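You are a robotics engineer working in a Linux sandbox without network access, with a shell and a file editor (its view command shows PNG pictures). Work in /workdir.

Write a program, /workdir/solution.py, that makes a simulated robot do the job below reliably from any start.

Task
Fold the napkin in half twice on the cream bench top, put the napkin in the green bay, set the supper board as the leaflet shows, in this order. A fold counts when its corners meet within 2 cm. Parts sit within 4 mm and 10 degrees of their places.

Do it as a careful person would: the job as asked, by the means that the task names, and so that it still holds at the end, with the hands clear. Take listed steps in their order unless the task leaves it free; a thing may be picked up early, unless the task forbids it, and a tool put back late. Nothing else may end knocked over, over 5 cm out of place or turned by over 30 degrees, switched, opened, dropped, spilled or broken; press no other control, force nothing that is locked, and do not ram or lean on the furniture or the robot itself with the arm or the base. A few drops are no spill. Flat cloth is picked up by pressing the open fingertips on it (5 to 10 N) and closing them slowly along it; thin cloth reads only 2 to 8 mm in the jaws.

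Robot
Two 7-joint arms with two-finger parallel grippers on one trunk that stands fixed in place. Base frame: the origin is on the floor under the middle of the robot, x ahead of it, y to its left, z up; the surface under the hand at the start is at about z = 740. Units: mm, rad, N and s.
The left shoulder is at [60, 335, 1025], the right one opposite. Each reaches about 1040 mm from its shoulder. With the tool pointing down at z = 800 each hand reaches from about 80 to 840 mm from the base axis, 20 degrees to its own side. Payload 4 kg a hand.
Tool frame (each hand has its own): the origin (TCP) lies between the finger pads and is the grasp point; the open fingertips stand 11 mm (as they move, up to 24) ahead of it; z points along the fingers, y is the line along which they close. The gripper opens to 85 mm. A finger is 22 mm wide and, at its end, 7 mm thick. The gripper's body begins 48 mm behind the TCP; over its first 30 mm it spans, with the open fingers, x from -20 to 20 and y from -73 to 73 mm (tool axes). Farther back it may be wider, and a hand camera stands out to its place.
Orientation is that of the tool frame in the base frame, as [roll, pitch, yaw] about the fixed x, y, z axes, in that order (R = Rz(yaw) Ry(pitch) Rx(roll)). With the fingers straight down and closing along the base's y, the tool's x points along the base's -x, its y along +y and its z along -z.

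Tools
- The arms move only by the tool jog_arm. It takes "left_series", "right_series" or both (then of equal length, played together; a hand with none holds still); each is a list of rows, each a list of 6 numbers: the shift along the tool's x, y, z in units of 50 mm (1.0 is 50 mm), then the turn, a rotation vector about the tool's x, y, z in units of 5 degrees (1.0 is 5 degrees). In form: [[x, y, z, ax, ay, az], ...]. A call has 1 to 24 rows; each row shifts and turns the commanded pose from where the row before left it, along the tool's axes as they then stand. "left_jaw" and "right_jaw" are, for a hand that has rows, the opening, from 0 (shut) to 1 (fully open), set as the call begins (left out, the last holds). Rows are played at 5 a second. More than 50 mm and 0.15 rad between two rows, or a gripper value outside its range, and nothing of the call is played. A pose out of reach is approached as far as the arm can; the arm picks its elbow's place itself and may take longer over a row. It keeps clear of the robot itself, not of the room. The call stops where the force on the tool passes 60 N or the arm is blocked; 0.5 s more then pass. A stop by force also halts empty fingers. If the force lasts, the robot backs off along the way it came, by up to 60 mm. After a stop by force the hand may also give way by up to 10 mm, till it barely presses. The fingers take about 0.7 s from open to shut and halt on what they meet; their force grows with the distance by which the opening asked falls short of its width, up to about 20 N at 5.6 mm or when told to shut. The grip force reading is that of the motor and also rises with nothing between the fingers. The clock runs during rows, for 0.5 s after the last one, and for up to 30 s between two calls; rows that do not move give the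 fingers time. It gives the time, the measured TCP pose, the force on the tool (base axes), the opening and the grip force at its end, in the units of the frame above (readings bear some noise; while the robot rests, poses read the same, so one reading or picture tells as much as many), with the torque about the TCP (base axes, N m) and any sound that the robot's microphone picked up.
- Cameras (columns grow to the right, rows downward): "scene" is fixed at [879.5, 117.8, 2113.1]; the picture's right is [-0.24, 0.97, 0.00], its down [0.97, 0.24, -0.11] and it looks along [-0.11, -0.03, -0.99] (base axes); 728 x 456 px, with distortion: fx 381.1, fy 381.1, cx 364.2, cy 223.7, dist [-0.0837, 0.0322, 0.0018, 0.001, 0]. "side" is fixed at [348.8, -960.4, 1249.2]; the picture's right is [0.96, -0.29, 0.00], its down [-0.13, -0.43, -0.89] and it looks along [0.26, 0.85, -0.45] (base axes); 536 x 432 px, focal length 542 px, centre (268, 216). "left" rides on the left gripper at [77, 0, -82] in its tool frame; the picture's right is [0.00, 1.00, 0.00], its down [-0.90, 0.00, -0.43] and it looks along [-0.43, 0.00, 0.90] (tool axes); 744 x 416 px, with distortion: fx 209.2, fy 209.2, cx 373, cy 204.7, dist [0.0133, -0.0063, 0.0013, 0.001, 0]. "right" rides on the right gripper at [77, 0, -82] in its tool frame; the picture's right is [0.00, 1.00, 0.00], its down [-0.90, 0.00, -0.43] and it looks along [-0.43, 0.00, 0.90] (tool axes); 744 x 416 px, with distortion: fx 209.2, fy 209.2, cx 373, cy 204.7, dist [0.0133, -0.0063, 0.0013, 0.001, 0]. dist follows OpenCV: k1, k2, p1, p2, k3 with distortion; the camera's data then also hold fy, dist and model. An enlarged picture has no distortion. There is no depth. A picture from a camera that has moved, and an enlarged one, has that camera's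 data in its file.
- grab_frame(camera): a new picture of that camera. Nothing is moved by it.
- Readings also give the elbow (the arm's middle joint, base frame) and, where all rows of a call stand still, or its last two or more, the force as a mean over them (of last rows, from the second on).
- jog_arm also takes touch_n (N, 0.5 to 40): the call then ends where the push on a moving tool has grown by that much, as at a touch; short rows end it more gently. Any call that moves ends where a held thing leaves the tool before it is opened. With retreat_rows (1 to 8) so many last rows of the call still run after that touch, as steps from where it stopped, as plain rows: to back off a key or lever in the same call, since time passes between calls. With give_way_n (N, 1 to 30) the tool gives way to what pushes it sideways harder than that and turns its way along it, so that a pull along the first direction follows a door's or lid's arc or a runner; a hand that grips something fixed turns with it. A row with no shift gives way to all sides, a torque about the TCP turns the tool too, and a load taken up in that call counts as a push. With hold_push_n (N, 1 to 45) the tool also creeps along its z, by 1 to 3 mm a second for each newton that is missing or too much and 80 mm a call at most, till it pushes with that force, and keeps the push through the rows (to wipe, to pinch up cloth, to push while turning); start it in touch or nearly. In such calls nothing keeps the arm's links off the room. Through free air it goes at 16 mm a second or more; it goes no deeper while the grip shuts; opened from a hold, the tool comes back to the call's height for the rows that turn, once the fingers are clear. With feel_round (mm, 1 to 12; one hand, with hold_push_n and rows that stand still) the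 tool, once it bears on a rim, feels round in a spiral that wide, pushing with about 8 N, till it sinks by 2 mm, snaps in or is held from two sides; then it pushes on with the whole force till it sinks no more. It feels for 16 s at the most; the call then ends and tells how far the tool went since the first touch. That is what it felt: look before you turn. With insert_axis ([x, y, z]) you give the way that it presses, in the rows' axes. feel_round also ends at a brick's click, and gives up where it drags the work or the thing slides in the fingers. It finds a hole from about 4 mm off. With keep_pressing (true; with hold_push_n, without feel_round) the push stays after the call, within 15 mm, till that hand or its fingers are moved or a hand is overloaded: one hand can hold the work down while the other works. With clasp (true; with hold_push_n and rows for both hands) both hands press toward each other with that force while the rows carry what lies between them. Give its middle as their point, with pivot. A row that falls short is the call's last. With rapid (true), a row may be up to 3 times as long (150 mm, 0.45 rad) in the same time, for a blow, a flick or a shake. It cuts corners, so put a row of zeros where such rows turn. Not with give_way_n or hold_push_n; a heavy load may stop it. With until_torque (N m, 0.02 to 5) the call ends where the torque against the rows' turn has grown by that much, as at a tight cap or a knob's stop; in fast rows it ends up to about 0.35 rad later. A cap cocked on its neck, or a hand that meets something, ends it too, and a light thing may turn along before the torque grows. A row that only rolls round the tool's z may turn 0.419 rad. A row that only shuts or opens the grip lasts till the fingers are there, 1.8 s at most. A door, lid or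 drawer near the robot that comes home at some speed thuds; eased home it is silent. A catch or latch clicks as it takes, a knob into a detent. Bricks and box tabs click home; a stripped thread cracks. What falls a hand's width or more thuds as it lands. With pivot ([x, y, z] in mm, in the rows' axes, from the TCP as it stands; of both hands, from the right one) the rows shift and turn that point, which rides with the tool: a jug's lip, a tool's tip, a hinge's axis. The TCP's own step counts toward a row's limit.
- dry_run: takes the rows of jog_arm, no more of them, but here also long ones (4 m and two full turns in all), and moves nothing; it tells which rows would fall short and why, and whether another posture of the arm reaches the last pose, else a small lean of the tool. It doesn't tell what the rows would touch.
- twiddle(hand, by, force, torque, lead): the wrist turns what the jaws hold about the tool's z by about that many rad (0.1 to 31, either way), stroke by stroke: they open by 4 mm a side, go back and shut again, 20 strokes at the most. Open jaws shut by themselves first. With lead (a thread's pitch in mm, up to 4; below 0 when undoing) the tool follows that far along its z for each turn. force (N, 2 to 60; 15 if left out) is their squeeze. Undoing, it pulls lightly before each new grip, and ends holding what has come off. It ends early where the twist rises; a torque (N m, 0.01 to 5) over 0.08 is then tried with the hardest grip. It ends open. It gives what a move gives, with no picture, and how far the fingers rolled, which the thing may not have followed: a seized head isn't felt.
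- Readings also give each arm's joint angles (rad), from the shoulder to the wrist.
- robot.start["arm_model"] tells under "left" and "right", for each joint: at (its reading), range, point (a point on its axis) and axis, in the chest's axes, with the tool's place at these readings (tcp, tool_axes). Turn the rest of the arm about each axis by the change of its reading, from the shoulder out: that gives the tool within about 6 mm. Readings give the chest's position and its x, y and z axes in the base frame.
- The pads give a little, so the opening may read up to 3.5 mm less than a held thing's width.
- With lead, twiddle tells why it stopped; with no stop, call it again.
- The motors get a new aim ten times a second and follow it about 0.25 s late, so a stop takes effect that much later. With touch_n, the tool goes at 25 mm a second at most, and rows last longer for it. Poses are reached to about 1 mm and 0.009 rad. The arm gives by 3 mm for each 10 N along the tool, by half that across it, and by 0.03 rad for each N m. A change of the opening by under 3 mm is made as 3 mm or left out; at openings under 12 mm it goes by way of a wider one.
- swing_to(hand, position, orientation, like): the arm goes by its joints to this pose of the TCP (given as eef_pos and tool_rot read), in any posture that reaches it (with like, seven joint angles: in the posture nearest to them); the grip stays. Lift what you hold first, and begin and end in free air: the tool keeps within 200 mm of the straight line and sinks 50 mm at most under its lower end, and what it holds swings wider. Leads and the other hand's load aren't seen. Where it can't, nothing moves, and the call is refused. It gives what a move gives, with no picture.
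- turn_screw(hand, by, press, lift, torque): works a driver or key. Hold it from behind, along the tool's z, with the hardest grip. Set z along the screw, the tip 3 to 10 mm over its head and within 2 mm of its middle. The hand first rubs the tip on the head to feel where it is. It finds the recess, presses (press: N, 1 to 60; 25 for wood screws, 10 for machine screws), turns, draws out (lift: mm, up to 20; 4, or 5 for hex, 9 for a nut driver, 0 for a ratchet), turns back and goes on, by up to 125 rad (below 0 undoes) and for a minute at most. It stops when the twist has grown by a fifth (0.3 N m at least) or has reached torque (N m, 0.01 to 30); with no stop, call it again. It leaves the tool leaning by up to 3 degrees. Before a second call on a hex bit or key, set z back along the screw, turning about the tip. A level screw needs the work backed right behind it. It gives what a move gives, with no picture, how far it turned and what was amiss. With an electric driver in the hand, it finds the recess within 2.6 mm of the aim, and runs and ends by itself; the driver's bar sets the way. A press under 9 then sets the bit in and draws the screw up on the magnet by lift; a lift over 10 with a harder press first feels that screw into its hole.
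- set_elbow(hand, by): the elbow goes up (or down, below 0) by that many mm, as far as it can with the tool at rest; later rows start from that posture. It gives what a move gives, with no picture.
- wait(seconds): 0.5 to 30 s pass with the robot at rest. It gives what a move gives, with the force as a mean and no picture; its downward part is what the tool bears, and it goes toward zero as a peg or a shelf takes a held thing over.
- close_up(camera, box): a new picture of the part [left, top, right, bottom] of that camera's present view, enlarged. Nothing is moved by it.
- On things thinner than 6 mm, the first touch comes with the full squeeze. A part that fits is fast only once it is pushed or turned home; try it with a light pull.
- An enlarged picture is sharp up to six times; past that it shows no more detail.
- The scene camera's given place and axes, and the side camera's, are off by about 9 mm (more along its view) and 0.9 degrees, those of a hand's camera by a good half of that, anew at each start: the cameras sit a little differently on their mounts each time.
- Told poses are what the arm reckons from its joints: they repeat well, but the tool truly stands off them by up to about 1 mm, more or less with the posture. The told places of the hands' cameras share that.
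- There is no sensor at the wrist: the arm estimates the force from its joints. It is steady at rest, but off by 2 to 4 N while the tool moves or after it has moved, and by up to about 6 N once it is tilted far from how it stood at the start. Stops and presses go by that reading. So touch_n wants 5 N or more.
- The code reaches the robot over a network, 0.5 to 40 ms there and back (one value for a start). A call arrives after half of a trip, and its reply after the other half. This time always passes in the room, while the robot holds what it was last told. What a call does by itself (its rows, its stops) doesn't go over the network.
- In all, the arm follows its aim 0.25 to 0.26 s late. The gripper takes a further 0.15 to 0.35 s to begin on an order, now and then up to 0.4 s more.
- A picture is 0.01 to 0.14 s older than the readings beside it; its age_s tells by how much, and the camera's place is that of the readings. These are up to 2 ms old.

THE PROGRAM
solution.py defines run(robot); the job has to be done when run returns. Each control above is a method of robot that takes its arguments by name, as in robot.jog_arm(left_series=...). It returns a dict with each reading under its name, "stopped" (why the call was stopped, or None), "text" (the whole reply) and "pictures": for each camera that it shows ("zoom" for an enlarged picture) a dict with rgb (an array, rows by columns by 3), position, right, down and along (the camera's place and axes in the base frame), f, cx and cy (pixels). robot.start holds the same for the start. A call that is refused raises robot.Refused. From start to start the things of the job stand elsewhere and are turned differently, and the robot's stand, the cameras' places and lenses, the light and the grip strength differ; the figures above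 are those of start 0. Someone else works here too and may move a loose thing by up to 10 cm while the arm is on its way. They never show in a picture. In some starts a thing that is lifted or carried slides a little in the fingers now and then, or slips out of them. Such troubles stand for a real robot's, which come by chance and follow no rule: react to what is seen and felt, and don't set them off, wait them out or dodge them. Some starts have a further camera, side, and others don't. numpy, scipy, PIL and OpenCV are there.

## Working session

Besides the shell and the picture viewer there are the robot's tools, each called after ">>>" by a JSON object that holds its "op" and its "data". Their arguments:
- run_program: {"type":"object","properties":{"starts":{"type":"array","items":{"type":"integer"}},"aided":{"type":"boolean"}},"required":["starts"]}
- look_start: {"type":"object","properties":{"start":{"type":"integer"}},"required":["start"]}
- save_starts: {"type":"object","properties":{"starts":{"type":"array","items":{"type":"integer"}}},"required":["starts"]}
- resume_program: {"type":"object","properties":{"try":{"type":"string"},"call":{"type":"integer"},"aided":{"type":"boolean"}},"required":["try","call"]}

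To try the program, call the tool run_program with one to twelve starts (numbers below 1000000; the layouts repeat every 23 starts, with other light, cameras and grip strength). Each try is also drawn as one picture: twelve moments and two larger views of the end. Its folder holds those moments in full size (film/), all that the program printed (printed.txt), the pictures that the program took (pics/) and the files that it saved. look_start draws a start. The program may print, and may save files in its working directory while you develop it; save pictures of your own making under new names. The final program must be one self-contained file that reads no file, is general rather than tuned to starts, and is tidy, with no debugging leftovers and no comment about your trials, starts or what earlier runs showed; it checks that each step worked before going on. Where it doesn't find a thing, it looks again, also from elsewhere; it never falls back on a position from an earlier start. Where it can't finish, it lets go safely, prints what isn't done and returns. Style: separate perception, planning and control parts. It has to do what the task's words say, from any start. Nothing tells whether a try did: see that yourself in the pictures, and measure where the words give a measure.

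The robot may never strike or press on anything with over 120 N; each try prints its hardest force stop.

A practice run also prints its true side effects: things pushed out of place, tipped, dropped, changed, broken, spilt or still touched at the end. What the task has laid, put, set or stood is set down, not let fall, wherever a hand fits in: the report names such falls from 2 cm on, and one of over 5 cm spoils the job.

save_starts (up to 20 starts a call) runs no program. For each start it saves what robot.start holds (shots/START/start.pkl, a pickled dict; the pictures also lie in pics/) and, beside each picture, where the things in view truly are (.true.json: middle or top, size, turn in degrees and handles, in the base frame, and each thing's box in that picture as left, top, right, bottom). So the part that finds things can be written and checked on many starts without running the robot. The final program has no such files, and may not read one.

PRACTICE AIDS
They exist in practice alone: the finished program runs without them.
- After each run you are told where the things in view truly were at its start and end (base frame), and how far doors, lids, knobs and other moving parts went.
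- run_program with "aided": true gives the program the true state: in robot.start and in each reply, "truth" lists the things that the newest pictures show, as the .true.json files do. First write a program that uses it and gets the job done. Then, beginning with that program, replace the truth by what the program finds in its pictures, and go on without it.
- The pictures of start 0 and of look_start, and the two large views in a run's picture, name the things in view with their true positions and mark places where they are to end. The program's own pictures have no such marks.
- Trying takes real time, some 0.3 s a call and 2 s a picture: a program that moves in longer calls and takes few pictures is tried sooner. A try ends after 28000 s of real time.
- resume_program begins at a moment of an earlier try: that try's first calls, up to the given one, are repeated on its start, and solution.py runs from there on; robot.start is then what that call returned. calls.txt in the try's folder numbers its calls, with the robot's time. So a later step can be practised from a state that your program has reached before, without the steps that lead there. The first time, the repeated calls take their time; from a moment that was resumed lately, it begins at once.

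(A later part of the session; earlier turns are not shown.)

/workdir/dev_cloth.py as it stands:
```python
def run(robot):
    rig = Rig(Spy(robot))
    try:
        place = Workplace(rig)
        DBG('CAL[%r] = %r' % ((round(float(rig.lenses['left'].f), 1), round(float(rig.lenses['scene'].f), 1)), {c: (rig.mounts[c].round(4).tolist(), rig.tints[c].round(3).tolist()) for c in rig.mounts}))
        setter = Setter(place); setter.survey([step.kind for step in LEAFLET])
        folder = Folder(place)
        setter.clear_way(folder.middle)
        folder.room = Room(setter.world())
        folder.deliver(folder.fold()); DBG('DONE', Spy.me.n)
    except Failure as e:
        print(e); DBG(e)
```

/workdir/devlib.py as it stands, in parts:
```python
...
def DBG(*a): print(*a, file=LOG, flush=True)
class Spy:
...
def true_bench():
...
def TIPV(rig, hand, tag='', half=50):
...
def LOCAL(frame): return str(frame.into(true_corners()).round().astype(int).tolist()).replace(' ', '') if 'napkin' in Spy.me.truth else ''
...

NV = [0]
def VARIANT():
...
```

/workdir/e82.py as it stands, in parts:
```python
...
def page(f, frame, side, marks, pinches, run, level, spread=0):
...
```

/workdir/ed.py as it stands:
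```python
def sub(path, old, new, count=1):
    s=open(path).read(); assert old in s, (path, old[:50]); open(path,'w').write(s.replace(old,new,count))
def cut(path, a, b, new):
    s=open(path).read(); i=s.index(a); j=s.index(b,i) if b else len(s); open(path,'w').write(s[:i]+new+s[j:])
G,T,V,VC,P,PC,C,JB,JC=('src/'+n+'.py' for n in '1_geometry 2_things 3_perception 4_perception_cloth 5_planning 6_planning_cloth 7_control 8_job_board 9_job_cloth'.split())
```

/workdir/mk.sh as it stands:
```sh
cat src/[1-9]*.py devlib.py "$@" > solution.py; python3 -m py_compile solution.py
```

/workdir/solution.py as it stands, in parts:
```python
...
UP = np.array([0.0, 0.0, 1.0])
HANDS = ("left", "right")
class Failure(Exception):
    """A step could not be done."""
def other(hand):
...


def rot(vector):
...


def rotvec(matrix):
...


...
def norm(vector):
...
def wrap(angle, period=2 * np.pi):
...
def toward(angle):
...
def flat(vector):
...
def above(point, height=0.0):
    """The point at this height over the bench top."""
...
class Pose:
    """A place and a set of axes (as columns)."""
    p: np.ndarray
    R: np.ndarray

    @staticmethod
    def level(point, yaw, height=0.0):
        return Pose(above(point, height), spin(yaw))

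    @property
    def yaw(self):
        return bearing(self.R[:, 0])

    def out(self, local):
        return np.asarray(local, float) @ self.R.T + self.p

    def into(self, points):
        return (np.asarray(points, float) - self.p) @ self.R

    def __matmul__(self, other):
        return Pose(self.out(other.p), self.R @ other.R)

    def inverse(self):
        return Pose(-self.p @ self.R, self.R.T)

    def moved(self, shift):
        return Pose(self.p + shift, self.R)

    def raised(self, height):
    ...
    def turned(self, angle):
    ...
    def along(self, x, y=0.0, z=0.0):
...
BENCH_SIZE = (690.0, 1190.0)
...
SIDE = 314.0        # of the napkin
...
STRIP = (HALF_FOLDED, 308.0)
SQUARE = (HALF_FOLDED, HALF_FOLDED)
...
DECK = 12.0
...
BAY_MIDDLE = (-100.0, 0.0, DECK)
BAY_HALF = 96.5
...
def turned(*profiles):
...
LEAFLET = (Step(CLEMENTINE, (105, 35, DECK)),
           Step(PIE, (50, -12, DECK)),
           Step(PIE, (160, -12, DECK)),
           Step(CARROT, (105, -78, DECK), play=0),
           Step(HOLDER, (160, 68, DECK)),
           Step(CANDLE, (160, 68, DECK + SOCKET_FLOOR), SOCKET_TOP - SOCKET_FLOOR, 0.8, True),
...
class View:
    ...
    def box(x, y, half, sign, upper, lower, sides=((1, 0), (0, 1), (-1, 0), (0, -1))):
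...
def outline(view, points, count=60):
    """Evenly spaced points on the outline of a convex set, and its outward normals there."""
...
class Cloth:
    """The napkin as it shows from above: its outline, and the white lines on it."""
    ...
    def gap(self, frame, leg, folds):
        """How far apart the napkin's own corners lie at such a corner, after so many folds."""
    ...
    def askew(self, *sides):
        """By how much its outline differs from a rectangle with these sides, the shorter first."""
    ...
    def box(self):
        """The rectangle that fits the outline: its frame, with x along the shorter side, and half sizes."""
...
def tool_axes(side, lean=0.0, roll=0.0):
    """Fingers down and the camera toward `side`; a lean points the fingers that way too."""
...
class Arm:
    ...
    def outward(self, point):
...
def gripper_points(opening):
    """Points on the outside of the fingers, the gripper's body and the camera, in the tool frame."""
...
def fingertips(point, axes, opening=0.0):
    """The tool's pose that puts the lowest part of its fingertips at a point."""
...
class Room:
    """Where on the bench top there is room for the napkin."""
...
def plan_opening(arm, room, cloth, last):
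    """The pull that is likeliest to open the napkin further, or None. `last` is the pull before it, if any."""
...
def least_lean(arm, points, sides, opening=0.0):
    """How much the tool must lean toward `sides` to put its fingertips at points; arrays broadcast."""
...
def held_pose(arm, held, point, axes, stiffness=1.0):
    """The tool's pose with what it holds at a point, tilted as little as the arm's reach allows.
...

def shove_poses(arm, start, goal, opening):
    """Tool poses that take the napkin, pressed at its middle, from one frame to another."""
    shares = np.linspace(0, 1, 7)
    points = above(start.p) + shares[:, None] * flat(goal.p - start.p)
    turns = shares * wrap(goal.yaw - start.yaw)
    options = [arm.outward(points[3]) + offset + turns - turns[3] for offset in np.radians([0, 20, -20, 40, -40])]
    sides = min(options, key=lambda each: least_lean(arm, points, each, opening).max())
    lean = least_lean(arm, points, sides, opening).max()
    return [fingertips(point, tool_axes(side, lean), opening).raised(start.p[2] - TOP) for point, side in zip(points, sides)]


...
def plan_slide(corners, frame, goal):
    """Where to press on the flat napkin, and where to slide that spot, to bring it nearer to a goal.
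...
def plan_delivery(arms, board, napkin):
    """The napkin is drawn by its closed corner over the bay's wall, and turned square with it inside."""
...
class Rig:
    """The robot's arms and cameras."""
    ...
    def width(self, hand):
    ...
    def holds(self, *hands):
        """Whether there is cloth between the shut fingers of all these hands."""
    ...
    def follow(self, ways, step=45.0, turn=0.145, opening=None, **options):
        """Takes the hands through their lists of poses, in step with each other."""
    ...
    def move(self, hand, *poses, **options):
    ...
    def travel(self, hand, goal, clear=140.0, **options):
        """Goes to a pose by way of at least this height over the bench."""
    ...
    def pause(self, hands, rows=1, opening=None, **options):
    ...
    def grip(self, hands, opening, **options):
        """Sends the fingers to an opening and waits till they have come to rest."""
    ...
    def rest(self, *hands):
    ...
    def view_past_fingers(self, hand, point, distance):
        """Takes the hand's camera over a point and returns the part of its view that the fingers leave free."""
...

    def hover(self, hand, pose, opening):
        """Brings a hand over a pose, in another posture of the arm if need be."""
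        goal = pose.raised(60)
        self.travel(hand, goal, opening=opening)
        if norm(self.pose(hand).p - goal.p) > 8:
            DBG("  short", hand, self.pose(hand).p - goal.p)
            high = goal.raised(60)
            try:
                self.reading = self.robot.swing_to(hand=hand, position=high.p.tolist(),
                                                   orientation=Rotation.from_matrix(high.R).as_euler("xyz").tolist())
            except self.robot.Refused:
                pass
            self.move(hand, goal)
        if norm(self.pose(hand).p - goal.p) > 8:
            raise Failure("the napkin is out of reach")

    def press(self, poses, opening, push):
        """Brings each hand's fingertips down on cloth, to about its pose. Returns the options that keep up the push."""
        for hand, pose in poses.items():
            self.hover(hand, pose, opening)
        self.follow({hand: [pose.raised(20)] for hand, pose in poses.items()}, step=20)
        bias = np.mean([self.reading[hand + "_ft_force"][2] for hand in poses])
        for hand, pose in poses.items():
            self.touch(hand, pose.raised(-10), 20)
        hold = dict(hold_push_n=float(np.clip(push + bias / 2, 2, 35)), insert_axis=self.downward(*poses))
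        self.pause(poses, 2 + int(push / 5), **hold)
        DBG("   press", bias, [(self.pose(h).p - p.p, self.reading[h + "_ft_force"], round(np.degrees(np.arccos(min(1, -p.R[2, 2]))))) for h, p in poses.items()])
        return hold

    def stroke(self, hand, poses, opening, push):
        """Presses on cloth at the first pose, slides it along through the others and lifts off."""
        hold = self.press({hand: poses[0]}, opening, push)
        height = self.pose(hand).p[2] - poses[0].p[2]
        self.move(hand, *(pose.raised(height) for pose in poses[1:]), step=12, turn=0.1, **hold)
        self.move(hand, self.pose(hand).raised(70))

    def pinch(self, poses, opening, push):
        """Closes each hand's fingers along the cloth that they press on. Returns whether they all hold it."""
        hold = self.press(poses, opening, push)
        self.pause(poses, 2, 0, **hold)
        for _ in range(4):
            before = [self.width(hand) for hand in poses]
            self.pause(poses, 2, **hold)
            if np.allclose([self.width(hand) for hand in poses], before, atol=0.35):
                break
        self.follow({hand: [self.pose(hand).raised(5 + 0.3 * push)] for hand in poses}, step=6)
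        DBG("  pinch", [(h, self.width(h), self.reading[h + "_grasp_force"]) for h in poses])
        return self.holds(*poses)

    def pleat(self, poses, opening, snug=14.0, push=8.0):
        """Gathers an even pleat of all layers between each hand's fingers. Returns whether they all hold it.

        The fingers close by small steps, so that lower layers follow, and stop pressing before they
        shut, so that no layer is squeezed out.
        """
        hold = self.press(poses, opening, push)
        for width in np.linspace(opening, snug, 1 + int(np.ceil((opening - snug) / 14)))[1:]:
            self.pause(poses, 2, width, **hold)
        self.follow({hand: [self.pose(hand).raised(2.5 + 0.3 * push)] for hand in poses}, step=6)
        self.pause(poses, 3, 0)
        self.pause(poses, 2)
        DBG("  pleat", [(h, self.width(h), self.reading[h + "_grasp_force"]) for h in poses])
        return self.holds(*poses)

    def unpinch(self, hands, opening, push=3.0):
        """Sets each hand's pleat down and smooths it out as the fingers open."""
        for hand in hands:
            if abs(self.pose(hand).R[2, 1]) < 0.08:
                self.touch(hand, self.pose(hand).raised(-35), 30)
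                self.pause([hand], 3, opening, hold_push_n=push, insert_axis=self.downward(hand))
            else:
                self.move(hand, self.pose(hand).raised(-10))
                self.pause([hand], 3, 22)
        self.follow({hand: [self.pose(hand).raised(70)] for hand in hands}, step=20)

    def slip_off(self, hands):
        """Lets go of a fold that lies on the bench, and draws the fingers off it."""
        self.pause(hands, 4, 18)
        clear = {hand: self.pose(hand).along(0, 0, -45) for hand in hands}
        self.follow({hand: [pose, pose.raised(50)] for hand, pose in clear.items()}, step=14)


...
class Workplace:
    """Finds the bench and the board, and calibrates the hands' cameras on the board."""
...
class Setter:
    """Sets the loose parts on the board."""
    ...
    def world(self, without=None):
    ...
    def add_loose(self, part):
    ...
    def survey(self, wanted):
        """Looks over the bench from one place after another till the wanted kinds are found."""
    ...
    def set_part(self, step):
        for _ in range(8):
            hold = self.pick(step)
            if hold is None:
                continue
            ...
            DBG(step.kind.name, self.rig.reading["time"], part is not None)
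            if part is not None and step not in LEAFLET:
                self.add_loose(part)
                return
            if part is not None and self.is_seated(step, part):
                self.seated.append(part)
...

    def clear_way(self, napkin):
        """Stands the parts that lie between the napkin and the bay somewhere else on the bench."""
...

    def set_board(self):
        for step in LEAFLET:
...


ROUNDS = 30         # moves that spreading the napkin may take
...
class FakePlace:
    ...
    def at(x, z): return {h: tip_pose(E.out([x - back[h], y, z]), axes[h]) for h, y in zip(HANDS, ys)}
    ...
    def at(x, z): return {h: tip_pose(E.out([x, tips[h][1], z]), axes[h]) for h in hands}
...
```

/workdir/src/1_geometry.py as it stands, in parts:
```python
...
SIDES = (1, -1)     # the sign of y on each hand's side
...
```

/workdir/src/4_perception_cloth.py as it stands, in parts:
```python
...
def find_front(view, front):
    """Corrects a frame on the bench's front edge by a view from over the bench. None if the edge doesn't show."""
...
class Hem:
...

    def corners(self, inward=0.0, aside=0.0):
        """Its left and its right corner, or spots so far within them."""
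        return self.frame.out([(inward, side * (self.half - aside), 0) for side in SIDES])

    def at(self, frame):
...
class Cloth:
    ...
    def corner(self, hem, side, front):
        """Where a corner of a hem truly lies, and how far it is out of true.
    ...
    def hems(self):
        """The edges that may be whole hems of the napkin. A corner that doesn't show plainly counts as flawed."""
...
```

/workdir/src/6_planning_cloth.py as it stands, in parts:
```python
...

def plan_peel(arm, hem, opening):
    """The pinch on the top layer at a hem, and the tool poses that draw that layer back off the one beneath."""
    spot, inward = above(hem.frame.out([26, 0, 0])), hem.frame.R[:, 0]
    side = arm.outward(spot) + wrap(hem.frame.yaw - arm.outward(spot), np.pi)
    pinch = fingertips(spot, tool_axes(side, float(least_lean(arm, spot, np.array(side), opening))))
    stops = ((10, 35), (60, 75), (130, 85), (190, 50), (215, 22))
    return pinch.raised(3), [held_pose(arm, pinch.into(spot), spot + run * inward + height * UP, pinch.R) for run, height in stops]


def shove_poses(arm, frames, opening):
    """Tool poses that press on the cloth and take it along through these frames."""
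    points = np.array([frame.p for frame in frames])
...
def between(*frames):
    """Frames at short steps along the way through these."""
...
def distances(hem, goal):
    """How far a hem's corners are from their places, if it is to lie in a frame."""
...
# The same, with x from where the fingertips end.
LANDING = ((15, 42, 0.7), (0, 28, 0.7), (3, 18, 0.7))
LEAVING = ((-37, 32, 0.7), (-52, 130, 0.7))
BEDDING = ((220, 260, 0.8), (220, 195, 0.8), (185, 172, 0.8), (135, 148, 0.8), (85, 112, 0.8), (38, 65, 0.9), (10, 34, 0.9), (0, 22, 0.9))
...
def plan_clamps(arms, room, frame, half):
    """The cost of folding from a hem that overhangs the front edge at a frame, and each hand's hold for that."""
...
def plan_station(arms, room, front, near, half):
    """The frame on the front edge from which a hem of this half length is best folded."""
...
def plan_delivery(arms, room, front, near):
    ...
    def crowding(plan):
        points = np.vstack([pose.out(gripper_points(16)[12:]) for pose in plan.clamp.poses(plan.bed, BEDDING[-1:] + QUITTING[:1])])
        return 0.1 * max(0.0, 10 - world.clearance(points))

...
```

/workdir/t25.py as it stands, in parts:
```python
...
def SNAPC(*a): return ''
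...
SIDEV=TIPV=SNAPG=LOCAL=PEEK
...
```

```bash
cd /workdir && python3 - <<'E'
exec(open('/workdir/ed.py').read())
sub(PC,'gripper_points(16)[12:]','gripper_points(16)[24:]')
sub(PC,'LANDING = ((15, 42, 0.7), (0, 28, 0.7), (3, 18, 0.7))\nLEAVING = ((-37, 32, 0.7), (-52, 130, 0.7))','LANDING = ((18, 42, 0.7), (3, 28, 0.7), (6, 18, 0.7))\nLEAVING = ((-36, 32, 0.7), (-50, 130, 0.7))')
cut(PC,'def plan_peel','def shove_poses','''def plan_peel(arm, hem, opening):
    """The pinch on the top layer at a hem, and the tool poses that turn that layer back like a page."""
    spot, inward = above(hem.frame.out([25, 0, 0])), hem.frame.R[:, 0]
    side = arm.outward(spot) + wrap(hem.frame.yaw + np.pi / 2 - arm.outward(spot), np.pi)
    pinch = fingertips(spot, tool_axes(side, float(least_lean(arm, spot, np.array(side), opening))))
    stops = ((10, 40, 0), (55, 92, 0.1), (125, 110, 0.2), (190, 75, 0.3), (225, 24, 0.3))
    return pinch.raised(5), [held_pose(arm, pinch.into(spot), spot + run * inward + height * UP,
                                       rot(tilt * np.cross(inward, UP)) @ pinch.R) for run, height, tilt in stops]


''')
cut(C,'    def stroke(','    def pinch(','''    def stroke(self, ways, opening, push):
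        """Presses on cloth at each hand's first pose, slides it along through the others and lifts off."""
        hold = self.press({hand: poses[0] for hand, poses in ways.items()}, opening, push)
        self.follow({hand: [pose.raised(self.pose(hand).p[2] - poses[0].p[2]) for pose in poses[1:]]
                     for hand, poses in ways.items()}, step=12, turn=0.1, **hold)
        self.follow({hand: [self.pose(hand).raised(70)] for hand in ways})

''')
cut(C,'    def pleat(','    def unpinch(','')
cut(C,'\n    def slip_off(',None,'\n\n')
cut(C,'    def hover(','    def press(','''    def hover(self, hand, goal, opening, clear=140.0):
        """Brings a hand to a pose in free air, in another posture of the arm if need be."""
        self.travel(hand, goal, clear, opening=opening)
        if not self.is_at(hand, goal):
            DBG("  short", hand, self.pose(hand).p - goal.p, np.round(self.reading[hand + "_joint angles"], 2).tolist())
            high = goal.raised(60)
            try:
                self.reading = self.robot.swing_to(hand=hand, position=high.p.tolist(),
                                                   orientation=Rotation.from_matrix(high.R).as_euler("xyz").tolist())
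            except self.robot.Refused:
                pass
            self.move(hand, goal)
        if not self.is_at(hand, goal):
            raise Failure("the napkin is out of reach")

    def is_at(self, hand, goal):
        pose = self.pose(hand)
        return norm(pose.p - goal.p) < 8 and norm(rotvec(pose.R.T @ goal.R)) < 0.15

''')
sub(C,'self.hover(hand, pose, opening)','self.hover(hand, pose.raised(60), opening)')
open(JC,'w').write('''ROUNDS = 20         # moves that it may take to bring a hem to the front edge
ATTEMPTS = 6        # tries at each fold
JAWS = 54.0         # how wide the fingers open to take hold of a hem


class Folder:
    """Folds the napkin twice and lays it in the bay.

    For each fold a hem is slid out over the bench's front edge. Both hands take it by its faces, let
    the cloth hang, draw it onto the bench over that edge, and bring the hem down on the opposite one.
    """

    def __init__(self, place, world):
        self.place, self.rig, self.room = place, place.rig, Room(world)
        self.middle = self.find()
        self.hands = sorted(HANDS, key=lambda hand: -norm(self.middle - self.rig.arms[hand].shoulder))
        self.hand = self.hands[1]
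        self.arm, self.side = self.rig.arms[self.hand], SIDES[HANDS.index(self.hand)]
        self.front = self.locate_front()
        self.last = None

    def find(self):
        """Where the napkin lies, as the scene camera shows it, or else a hand's over either end of the bench."""
        rig, bench = self.rig, self.place.bench
        for end in (None, 330, -330, 0):
            if end is None:
                rig.rest(*HANDS)
                view = rig.look("scene")
            else:
                point = bench.out([-120, end, 0])
                hand = min(HANDS, key=lambda each: norm(point - rig.arms[each].shoulder))
                rig.rest(other(hand))
                view = rig.view_past_fingers(hand, point, 620)
            try:
                return Cloth(view, bench, 620).middle
            except Unseen:
                continue
        raise Failure("the napkin was not found")

    def locate_front(self):
        """A frame on the bench's front edge, near the napkin."""
        rough = self.place.bench.along(-BENCH_SIZE[0] / 2)
        rough = rough.along(0, rough.into(self.middle)[1])
        for inward, distance in ((60, 340), (110, 450), (160, 560)):
            front = find_front(self.rig.view_past_fingers(self.hand, rough.out([inward, 0, 0]), distance), rough)
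            if front is not None:
                DBG("front", FRONT(front), rough.into(front.p))
                return front
        raise Failure("the bench's front edge was not found")

    def view(self, point, height, distance, hand=None):
        """The napkin, as it shows from above a point."""
        hand = hand or self.hand
        self.rig.rest(other(hand))
        view = self.rig.view_past_fingers(hand, point, distance)
        cloth = Cloth(view, Pose.level(point, self.front.yaw, height), 380)
        DBG(SNAPC(view, cloth, self.place.bench))
        return cloth

    def look(self, height=2.0, distances=(620, 620, 680), hand=None):
        """The whole napkin, seen from above."""
        for distance in distances:
            try:
                cloth = self.view(self.middle, height, distance, hand)
            except Unseen:
                self.middle = self.find()
                cloth = self.view(self.middle, height, distance, hand)
            self.middle = (cloth.outline.min(0) + cloth.outline.max(0)) / 2
            if cloth.whole:
                break
        return cloth

    def sight(self, hem):
        """A close look at a hem that should lie about so."""
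        self.middle = hem.frame.out([100, 0, 0])
        hem = self.view(hem.frame.out([70, 0, 0]), hem.height, 260 + hem.half).hem(hem, self.front)
        DBG("  hem", self.front.into(hem.corners())[:, :2].round().tolist(), np.round(hem.flaws), LOCAL(self.front))
        return hem

    # ------------------------------------------------------------ moving it on the bench

    def pull(self, cloth):
        """Pinches a corner of the crumpled napkin and draws it along, so that the napkin opens."""
        rig, hand = self.rig, self.hand
        pull = self.last = plan_opening(self.arm, self.room, cloth, self.last)
        if pull is None:
            return
        DBG("  pull", self.front.into(pull.points[np.linspace(0, len(pull.points) - 1, 4).astype(int)])[:, :2].round().astype(int).tolist())
        for inward, opening in ((0, 42), (12, 54), (-6, 48)):
            pinch, poses = pull.poses(self.arm, inward)
            if rig.pinch({hand: pinch}, opening, 8):
                rig.move(hand, *poses, step=22, turn=0.12)
                self.middle = pull.points[-1] - 160 * toward(pull.headings[-1])
                break
        rig.unpinch([hand], 38)

    def peel(self, hem):
        """Undoes a fold far enough to lay bare the hem beneath."""
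        rig, hand = self.rig, self.hand
        DBG("PEEL", Spy.me.n)
        for opening in (34, 28, 40):
            pinch, poses = plan_peel(self.arm, hem, opening)
            if rig.pinch({hand: pinch}, opening, 5):
                rig.move(hand, *poses, step=18)
                break
        rig.unpinch([hand], 22)

    def slide(self, ways, opening, push):
        """Presses on the cloth with each hand that has a way, and takes it through that way's frames."""
        DBG("  slide", {h: self.front.into([w[0].p, w[-1].p])[:, :2].round().astype(int).tolist() for h, w in ways.items()})
        self.rig.stroke({hand: shove_poses(self.rig.arms[hand], ways[hand], opening) for hand in self.hands if hand in ways},
                        opening, push)

    def shove(self, *frames, hand=None):
        """Slides the folded napkin as a whole through these frames."""
        self.slide({hand or self.hand: between(*frames)}, 66, 4)
        self.middle = frames[-1].p

    def overhang(self, hem, station):
        """Slides a hem that lies near a station till it hangs over the front edge. Returns it as it then lies, or None."""
        goal, half = station.along(-LIP), hem.half
        for _ in range(4):
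            misses = goal.into(hem.corners())
            if np.abs(misses[:, 0]).max() < 7 and abs(misses[:, 1].mean()) < 16:
                return hem
            if hem.whole:
                ways, hem = plan_slide(self.rig.arms, hem, goal)
                self.slide(ways, 10, 6)
            else:
                self.shove(hem.frame.along(85, 0, hem.height), goal.along(85, 0, hem.height))
            hem = self.sight(hem.at(goal))
            if abs(hem.half - half) > 20:
                break
        return None

    def fetch(self):
        """Brings a whole hem over the front edge. Returns it, with the flaws that it showed while it lay flat."""
        station = plan_station(self.rig.arms, self.room, self.front, self.front.p, SIDE / 2)
        goal = station.along(-LIP)
        for _ in range(ROUNDS):
            cloth = self.look()
            hem = min(cloth.hems(), key=lambda each: distances(each, goal).sum() + 12 * sum(each.flaws), default=None)
            DBG("  hems", hem and (self.front.into(hem.corners())[:, :2].round().tolist(), hem.flaws))
            if hem is None:
                self.pull(cloth)
                continue
            ways, after = plan_slide(self.rig.arms, hem, goal)
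            if distances(after, goal).max() > 1:
                self.slide(ways, 10, 6)
                self.middle = after.frame.out([130, 0, 0])
                continue
            hem = cloth.hem(hem, self.front)
            hanging = self.overhang(hem, station)
            if hanging is not None:
                return replace(hanging, flaws=np.maximum(hem.flaws, hanging.flaws))
        raise Failure("no hem of the napkin could be laid bare")

    # ------------------------------------------------------------ holding it by its faces

    def carry(self, clamps, frame, stops, step=22.0):
        ways = {clamp.hand: clamp.poses(frame, stops) for clamp in clamps}
        self.rig.follow(ways, step=step)
        self.rig.pause(ways, 2)
        DBG("   at", stops[-1], [(round(norm(self.rig.pose(h).p - w[-1].p)), self.rig.width(h)) for h, w in ways.items()])

    def take(self, clamps, frame):
        """Closes the fingers on the cloth that hangs over the front edge. Returns whether they all hold it."""
        rig, hands = self.rig, [clamp.hand for clamp in clamps]

        def go(stops, step):
            rig.follow({clamp.hand: [clamp.pose(frame, *stop) for stop in stops] for clamp in clamps}, step=step)

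        for clamp in sorted(clamps, key=lambda each: self.hands.index(each.hand)):
            rig.hover(clamp.hand, clamp.pose(frame, 10, 150, clamp.tilt + 0.25), JAWS, 170)
            DBG("   over", clamp.hand, round(clamp.swing, 1), clamp.tilt, np.round(rig.reading[clamp.hand + "_joint angles"], 2).tolist())
        go(((-50, 80), *TAKING[:2]), 20)
        if all(rig.is_at(clamp.hand, clamp.pose(frame, *TAKING[1])) for clamp in clamps):
            go(TAKING[2:], 8)
            rig.pause(hands, 4, 28)
            go([(0, 2)], 8)
            rig.grip(hands, 0)
            DBG("   shut", [(rig.width(c.hand), rig.pose(c.hand).p - c.pose(frame, 0, 2).p, rig.reading[c.hand + "_ft_force"]) for c in clamps], TIPV(rig, self.hand if self.hand in hands else hands[0]), LOCAL(self.front))
            if rig.holds(*hands):
                return True
            rig.pause(hands, 4, 28)
        DBG("   not taken", [rig.pose(c.hand).p - c.pose(frame, *TAKING[1]).p for c in clamps])
        go(((-50, -4), (-50, 130)), 20)
        return False

    def lower_hem(self, expected):
        """The hem that lies beneath the hands, each corner as its own hand's camera shows it."""
        try:
            points, flaws = zip(*(Cloth(self.rig.look(hand), expected.frame.along(30, side * (expected.half - 30), expected.height),
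                                        110).corner(expected, side, self.front) for hand, side in zip(HANDS, SIDES)))
        except Unseen:
            return replace(expected, flaws=(SIDE, SIDE))
        return Hem.between(*points, flaws)

    def double(self, hem, allowed):
        """Takes up a hem that hangs over the front edge, and lays it on the opposite one.

        If either is out of true by more than is allowed, it is laid well short of the other, which is
        then left bare to be taken next. Returns the lower hem, and whether the fold was made.
        """
        rig = self.rig
        frame = self.front.along(0, self.front.into(hem.frame.p)[1])
        clamps = plan_clamps(rig.arms, self.room, frame, hem.half)[1]
        if not self.take(clamps, frame):
            return hem, False
        DBG("TAKEN", Spy.me.n)
        for stops in (HANGING, RAISING, RAISING):
            self.carry(clamps, frame, stops)
            DBG("   hang", SIDEV(rig, frame.out([-20, 0, 150]), 330), LOCAL(self.front))
            self.carry(clamps, frame, LAYING)
            lower = self.lower_hem(Hem(frame.along(22), hem.half))
            DBG("   lower", self.front.into(lower.corners())[:, :2].round().tolist(), np.round(lower.flaws), SIDEV(rig, frame.out([80, 0, 30]), 240), LOCAL(self.front))
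            held = rig.holds(*HANDS) and max(hem.flaws) < allowed
            made = held and max(*lower.flaws, abs(lower.half - hem.half)) < allowed
            if made or not held:
                break
        if made:
            wider = np.clip(lower.half - hem.half, -5, 4)
            clamps = [replace(clamp, y=clamp.y + side * wider) for clamp, side in zip(clamps, SIDES)]
        target = (lower.frame if made else frame.along(150)) @ hem.frame.inverse() @ frame
        self.carry(clamps, target, LANDING, 12)
        DBG("   down", LOCAL(self.front))
        rig.pause(HANDS, 4, 16)
        self.carry(clamps, target, LEAVING, 14)
        self.middle = frame.out([100, 0, 0])
        return lower, made

    # ------------------------------------------------------------ the folds

    def locate(self, yaw, height, hand=None):
        """Looks at the folded napkin. Returns the look, and the frame of its outline whose x axis is nearest to a direction."""
        cloth = self.look(height, (420, 540) if height < 6 else (340, 480), hand)
        frame = cloth.box()[0]
        return cloth, Pose.level(frame.p, yaw + wrap(frame.yaw - yaw, np.pi / 2), height)

    def fold_once(self):
        """Makes the first fold. Returns the strip's frame, with x from its open edge to its closed one."""
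        for attempt in range(ATTEMPTS):
            lower, made = self.double(self.fetch(), 9 + attempt)
            if made:
                cloth, strip = self.locate(self.front.yaw, 5)
                flaws = [cloth.gap(strip.along(-75, side * 154), side, 1) for side in SIDES] + [cloth.askew(*STRIP)]
                DBG("FOLD1", Spy.me.n, np.round(flaws), LOCAL(self.front))
                if max(flaws) < 13 + attempt:
                    return strip
                self.peel(lower)
        raise Failure("the first fold could not be made to meet")

    def fold_again(self, strip):
        """Makes the second fold. Returns the square's frame, with x from its open corner to its closed one, or None."""
        station = plan_station(self.rig.arms, self.room, self.front, strip.p, STRIP[0] / 2)
        pivot, turn = self.front.along(178, self.front.into(strip.p)[1], 5), -self.side * np.pi / 2
        self.shove(strip, pivot.along(-15).turned(turn / 3), pivot.turned(turn), station.along(STRIP[1] / 2 - LIP, 0, 5).turned(turn))
        lower = Hem(station.along(-LIP), STRIP[0] / 2)
        DBG("TURNED", Spy.me.n)
        for attempt in range(ATTEMPTS):
            hem = self.sight(lower)
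            hem = self.overhang(hem, station) if abs(hem.half - STRIP[0] / 2) < 12 else None
            if hem is None:
                return None
            lower, made = self.double(hem, 13 + attempt)
            if made:
                cloth, square = self.locate(self.front.yaw, 8)
                flaws = cloth.gap(square.along(-75, self.side * 75), self.side, 2), cloth.askew(*SQUARE)
                DBG("FOLD2", Spy.me.n, np.round(flaws), LOCAL(self.front))
                if max(flaws) < 15 + attempt:
                    return square.turned(-self.side * np.pi / 4)
                self.peel(lower)
        return None

    def fold(self):
        for _ in range(3):
            square = self.fold_again(self.fold_once())
            if square is not None:
                return square
        raise Failure("the second fold could not be made to meet")

    # ------------------------------------------------------------ to the bay

    def diamond(self, yaw, height=8.0, hand=None):
        """The folded napkin's frame, with x along the diagonal that is nearest to a direction."""
        return self.locate(yaw + np.pi / 4, height, hand)[1].turned(-np.pi / 4)

    def deliver(self, square):
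        """Takes the folded napkin by its open corner, so that its corners stay together, and lays it in the bay."""
        rig = self.rig
        plan = plan_delivery(rig.arms, self.room, self.front, square.p)
        hand, goal = plan.clamp.hand, plan.station.along(SQUARE_DIAGONAL / 2 - APEX, 0, 8)
        self.shove(square, goal.along(45), goal)
        for _ in range(ATTEMPTS):
            square = self.diamond(goal.yaw)
            x, y, _ = goal.into(square.p)
            DBG("  diamond", Spy.me.n, round(x), round(y), round(np.degrees(wrap(square.yaw - goal.yaw))), LOCAL(self.front))
            if abs(x) > 7 or abs(y) > 20 or abs(wrap(square.yaw - goal.yaw)) > 0.12:
                self.shove(square, goal)
                continue
            station = plan.station.along(0, plan.station.into(square.out([APEX - SQUARE_DIAGONAL / 2, 0, 0]))[1])
            rig.rest(other(hand))
            if self.take([plan.clamp], station):
                break
        else:
            raise Failure("the folded napkin could not be taken up")
        plan.bed = plan.bed.along(-x).turned(goal.yaw - square.yaw)
        way = plan.way(station)
        rig.move(hand, *way[:-len(BEDDING) + 1], step=25, turn=0.1)
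        rig.pause([hand], 3)
        DBG("   over bay", rig.width(hand), round(norm(rig.pose(hand).p - way[-len(BEDDING)].p)), SIDEV(rig, plan.bed.out([120, 0, 120]), 300), LOCAL(plan.bed))
        self.carry([plan.clamp], plan.bed, BEDDING, 14)
        DBG("   bedded", SIDEV(rig, plan.bed.out([70, 0, 20]), 220), LOCAL(plan.bed))
        rig.pause([hand], 4, 20)
        self.carry([plan.clamp], plan.bed, QUITTING, 12)
        self.settle_in_bay(hand)

    def settle_in_bay(self, hand):
        """Makes sure that the napkin lies flat within the bay's walls."""
        board = self.place.board
        bay = Pose.level(board.out(BAY_MIDDLE), board.yaw, DECK + 8)
        for _ in range(4):
            self.middle = bay.p
            cloth, square = self.locate(bay.yaw, DECK + 8, hand)
            beyond = np.abs(bay.into(cloth.outline)[:, :2]).max() - BAY_HALF
            DBG("  in bay", Spy.me.n, bay.into(square.p)[:2], round(np.degrees(wrap(square.yaw - bay.yaw))), round(beyond), round(cloth.askew(*SQUARE)), LOCAL(bay))
            if cloth.askew(*SQUARE) > 25 or norm(flat(square.p - bay.p)) > 60:
                break
            if beyond < -2:
                return
            self.shove(square, bay, hand=hand)
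        raise Failure("the napkin does not lie folded in the bay")


''')
sub(VC,'''    def corners(self, inward=0.0, aside=0.0):
        """Its left and its right corner, or spots so far within them."""
        return self.frame.out([(inward, side * (self.half - aside), 0) for side in SIDES])
''','''    @property
    def whole(self):
        """Whether it is a whole side of the napkin, and not the end of the once folded strip."""
        return self.half > SIDE / 3

    @property
    def height(self):
        return 2.0 if self.whole else 4.5

    def corners(self):
        return self.frame.out([(0, side * self.half, 0) for side in SIDES])
''')
open('dev_cloth.py','w').write('''def run(robot):
    rig = Rig(Spy(robot))
    try:
        place = Workplace(rig)
        DBG('CAL[%r] = %r' % ((round(float(rig.lenses['left'].f), 1), round(float(rig.lenses['scene'].f), 1)), {c: (rig.mounts[c].round(4).tolist(), rig.tints[c].round(3).tolist()) for c in rig.mounts}))
        setter = Setter(place); setter.survey([step.kind for step in LEAFLET])
        folder = Folder(place, setter.world())
        folder.deliver(folder.fold()); DBG('DONE', Spy.me.n)
    except Failure as e:
        print(e); DBG(e)
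''')
s=open('devlib.py').read(); s=s[:s.index('NV = [0]')]+'''def FRONT(front):
    if 'cream bench top' not in Spy.me.truth: return ''
    E = true_bench().along(-350); return E.into(front.p), round(np.degrees(wrap(front.yaw - E.yaw)), 2)
'''
open('devlib.py','w').write(s)
cut(JB,'    def clear_way(','    def set_board(','')
sub(JB,'''            if part is not None and step not in LEAFLET:
                self.add_loose(part)
                return
''','')
E
sh mk.sh dev_cloth.py; python3 -m pyflakes solution.py 2>/dev/null | head; python3 -c "import solution" && cat t25.py | head -70
```

```text
# mock run: kinematic robot, recorded or synthetic looks.  t25.py run_dir first_look last_look
import sys,re,os,glob,json,pickle,time
os.chdir('/workdir'); src=open('solution.py').read().replace("open('log.txt', 'w')","sys.stdout")
exec(compile(src,'solution.py','exec'))
from tru import things
def SNAPC(*a): return ''
def PEEK(*a): return ''
SIDEV=TIPV=SNAPG=LOCAL=PEEK
true_corners=lambda: np.zeros((4,3))
CURE=CLOSED=0
def pic(path):
    j=json.load(open(path.replace('.png','.json'))); j['rgb']=cv2.imread(path)[:,:,::-1].copy(); return j
class Bot:
    Refused=KeyError
    def __init__(s,st): s.start=st; s.r={k:v for k,v in st.items() if k!='pictures'}; s.r['stopped']=None; s.worst=0
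    def jog_arm(s,**k):
        r=s.r=dict(s.r)
        for h in HANDS:
            if h+'_series' not in k: continue
            P=Pose(np.array(r[h+'_eef_pos'],float),Rotation.from_euler('xyz',r[h+'_tool_rot']).as_matrix())
            for row in k[h+'_series']:
                assert norm(row[:3])<=1.001 and norm(row[3:])*np.radians(5)<=.1501,row
                Q=P@Pose(np.array(row[:3])*50,rot(np.radians(5)*np.array(row[3:])))
                if k.get('touch_n') and Q.out([0,0,22])[2]<TOP+3: break
                P=Q; st=ARMS[h].stretch(P)
                if st>735: print('   !! stretch',h,round(st),BENCH.into(P.p))
            r[h+'_eef_pos']=P.p.tolist(); r[h+'_tool_rot']=Rotation.from_matrix(P.R).as_euler('xyz').tolist()
            if h+'_jaw' in k: r[h+'_width']=max(2.1,85*k[h+'_jaw'])
        return r
class Fake:
    red,yellow='r','y'
    def __init__(s,fr,hx,hy): s.fr,s.h=fr,(hx,hy)
    def sample(s,im,pts):
        l=s.fr.into(pts)[...,:2]; ins=(np.abs(l)<s.h).all(-1); line=(np.abs(wrap(l,38.5))<2.5).any(-1)&(np.abs(l)<np.array(s.h)-8).all(-1)
        return np.where(ins&~line,1.,.05).astype(np.float32) if im=='r' else np.where(ins,0.,.2).astype(np.float32)
d=sys.argv[1]; s=int(d.split('start')[1]); T=things(s); g=lambda n:[t for t in T if t['name']==n]
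st=pickle.load(open(f'shots/{s}/start.pkl','rb'))
b=g('cream bench top')[0]; BENCH=bench=Pose.level(b['top'],np.radians(b['yaw']+90))
bd=g('green bay')[0]; board=Pose.level(bd['top'],np.radians(bd['yaw'])); board=board.moved(board.R@[100,0,0])
parts=[Part(k,Pose.level(t['centre'],np.radians(t.get('yaw',0)))) for k in {s.kind for s in LEAFLET} for t in g(k.name)]
parts=[p for p in parts if bench.into(p.pose.p)[1]<70 or p.kind.name!='candle ring']
L=[l for l in open(f'runs/{d}/log.txt') if re.match(r'o\d\d ',l)]; F=sorted(glob.glob(f'runs/{d}/pics/*_zoom.png'))[-len(L):]
LOOKS=list(zip(L,F))[int(sys.argv[2]):int(sys.argv[3])+1]
class Place: pass
place=Place(); place.bench,place.board=bench,board; place.rig=Rig(Spy(Bot(st))); ARMS=place.rig.arms
state={}
class Mock(Folder):
    def find(s): return np.array(g('napkin')[0]['centre'])
    def look(s,height=2.,distances=(),hand=None):
        if LOOKS:
            l,f=LOOKS.pop(0); C=bench.out(np.array([[float(x) for x in w.split(',')] for w in l.split('|')[1].split()[:4]])); print(l[:3])
            v=View(pic(f),np.zeros(6),(0,0)); pts=grid(Pose.level(bench.out([100,400,0]),0),150,150,10); r=v.sample(v.red,pts); y=v.sample(v.yellow,pts); ok=r<np.nanpercentile(r,30)
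            v=View(pic(f),np.zeros(6),(np.nanmedian(r[ok])-0.05,np.nanmedian(y[ok])-0.2)); s.cloth=Cloth(v,Pose.level(C.mean(0),bench.yaw,2),380)
        else:
            fr=state.setdefault('fr',Pose.level(bench.out([-170,300,0]),bench.yaw)); s.cloth=Cloth(Fake(fr,*state.setdefault('h',[154,154])),Pose.level(fr.p,bench.yaw,height),380)
        s.middle=s.cloth.middle; return s.cloth
    def draw(s,pulls):
        super().draw(pulls)
        if len(pulls)==2: state['fr']=Pose.level(s.middle+27*unit(sum(toward(p.headings[-1]) for p in pulls.values())),pulls['left'].headings[-1]+np.pi/4)
    def slide(s,a,b):
        super().slide(a,b); fr=state['fr']; r=unit(flat(a-fr.p)); t=np.cross(UP,r); d=flat(b-a); state['fr']=Pose.level(fr.p+(d@r)*r+.25*(d@t)*t,fr.yaw+(d@t)/295)
    def shove(s,a,b,*k,**kk):
        print('SHOVE',bench.into(a.p)[:2].round(),round(np.degrees(wrap(a.yaw-bench.yaw))),bench.into(b.p)[:2].round(),round(np.degrees(wrap(b.yaw-bench.yaw)))); r=super().shove(a,b,*k,**kk); state['fr']=b@a.inverse()@state['fr'] if r else state['fr']; return r
    def take_line(s,cloth,frame,*k):
        r=super().take_line(cloth,frame,*k); LOOKS.clear(); state['h']=[154,154]; state['line']=frame; return r
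    def open_square(s,fr):
        state['undo']=1; return super().open_square(fr)
    def open_strip(s,fr):
        state['open']=1; return super().open_strip(fr)
    def fold_again(s,fr,*k):
```

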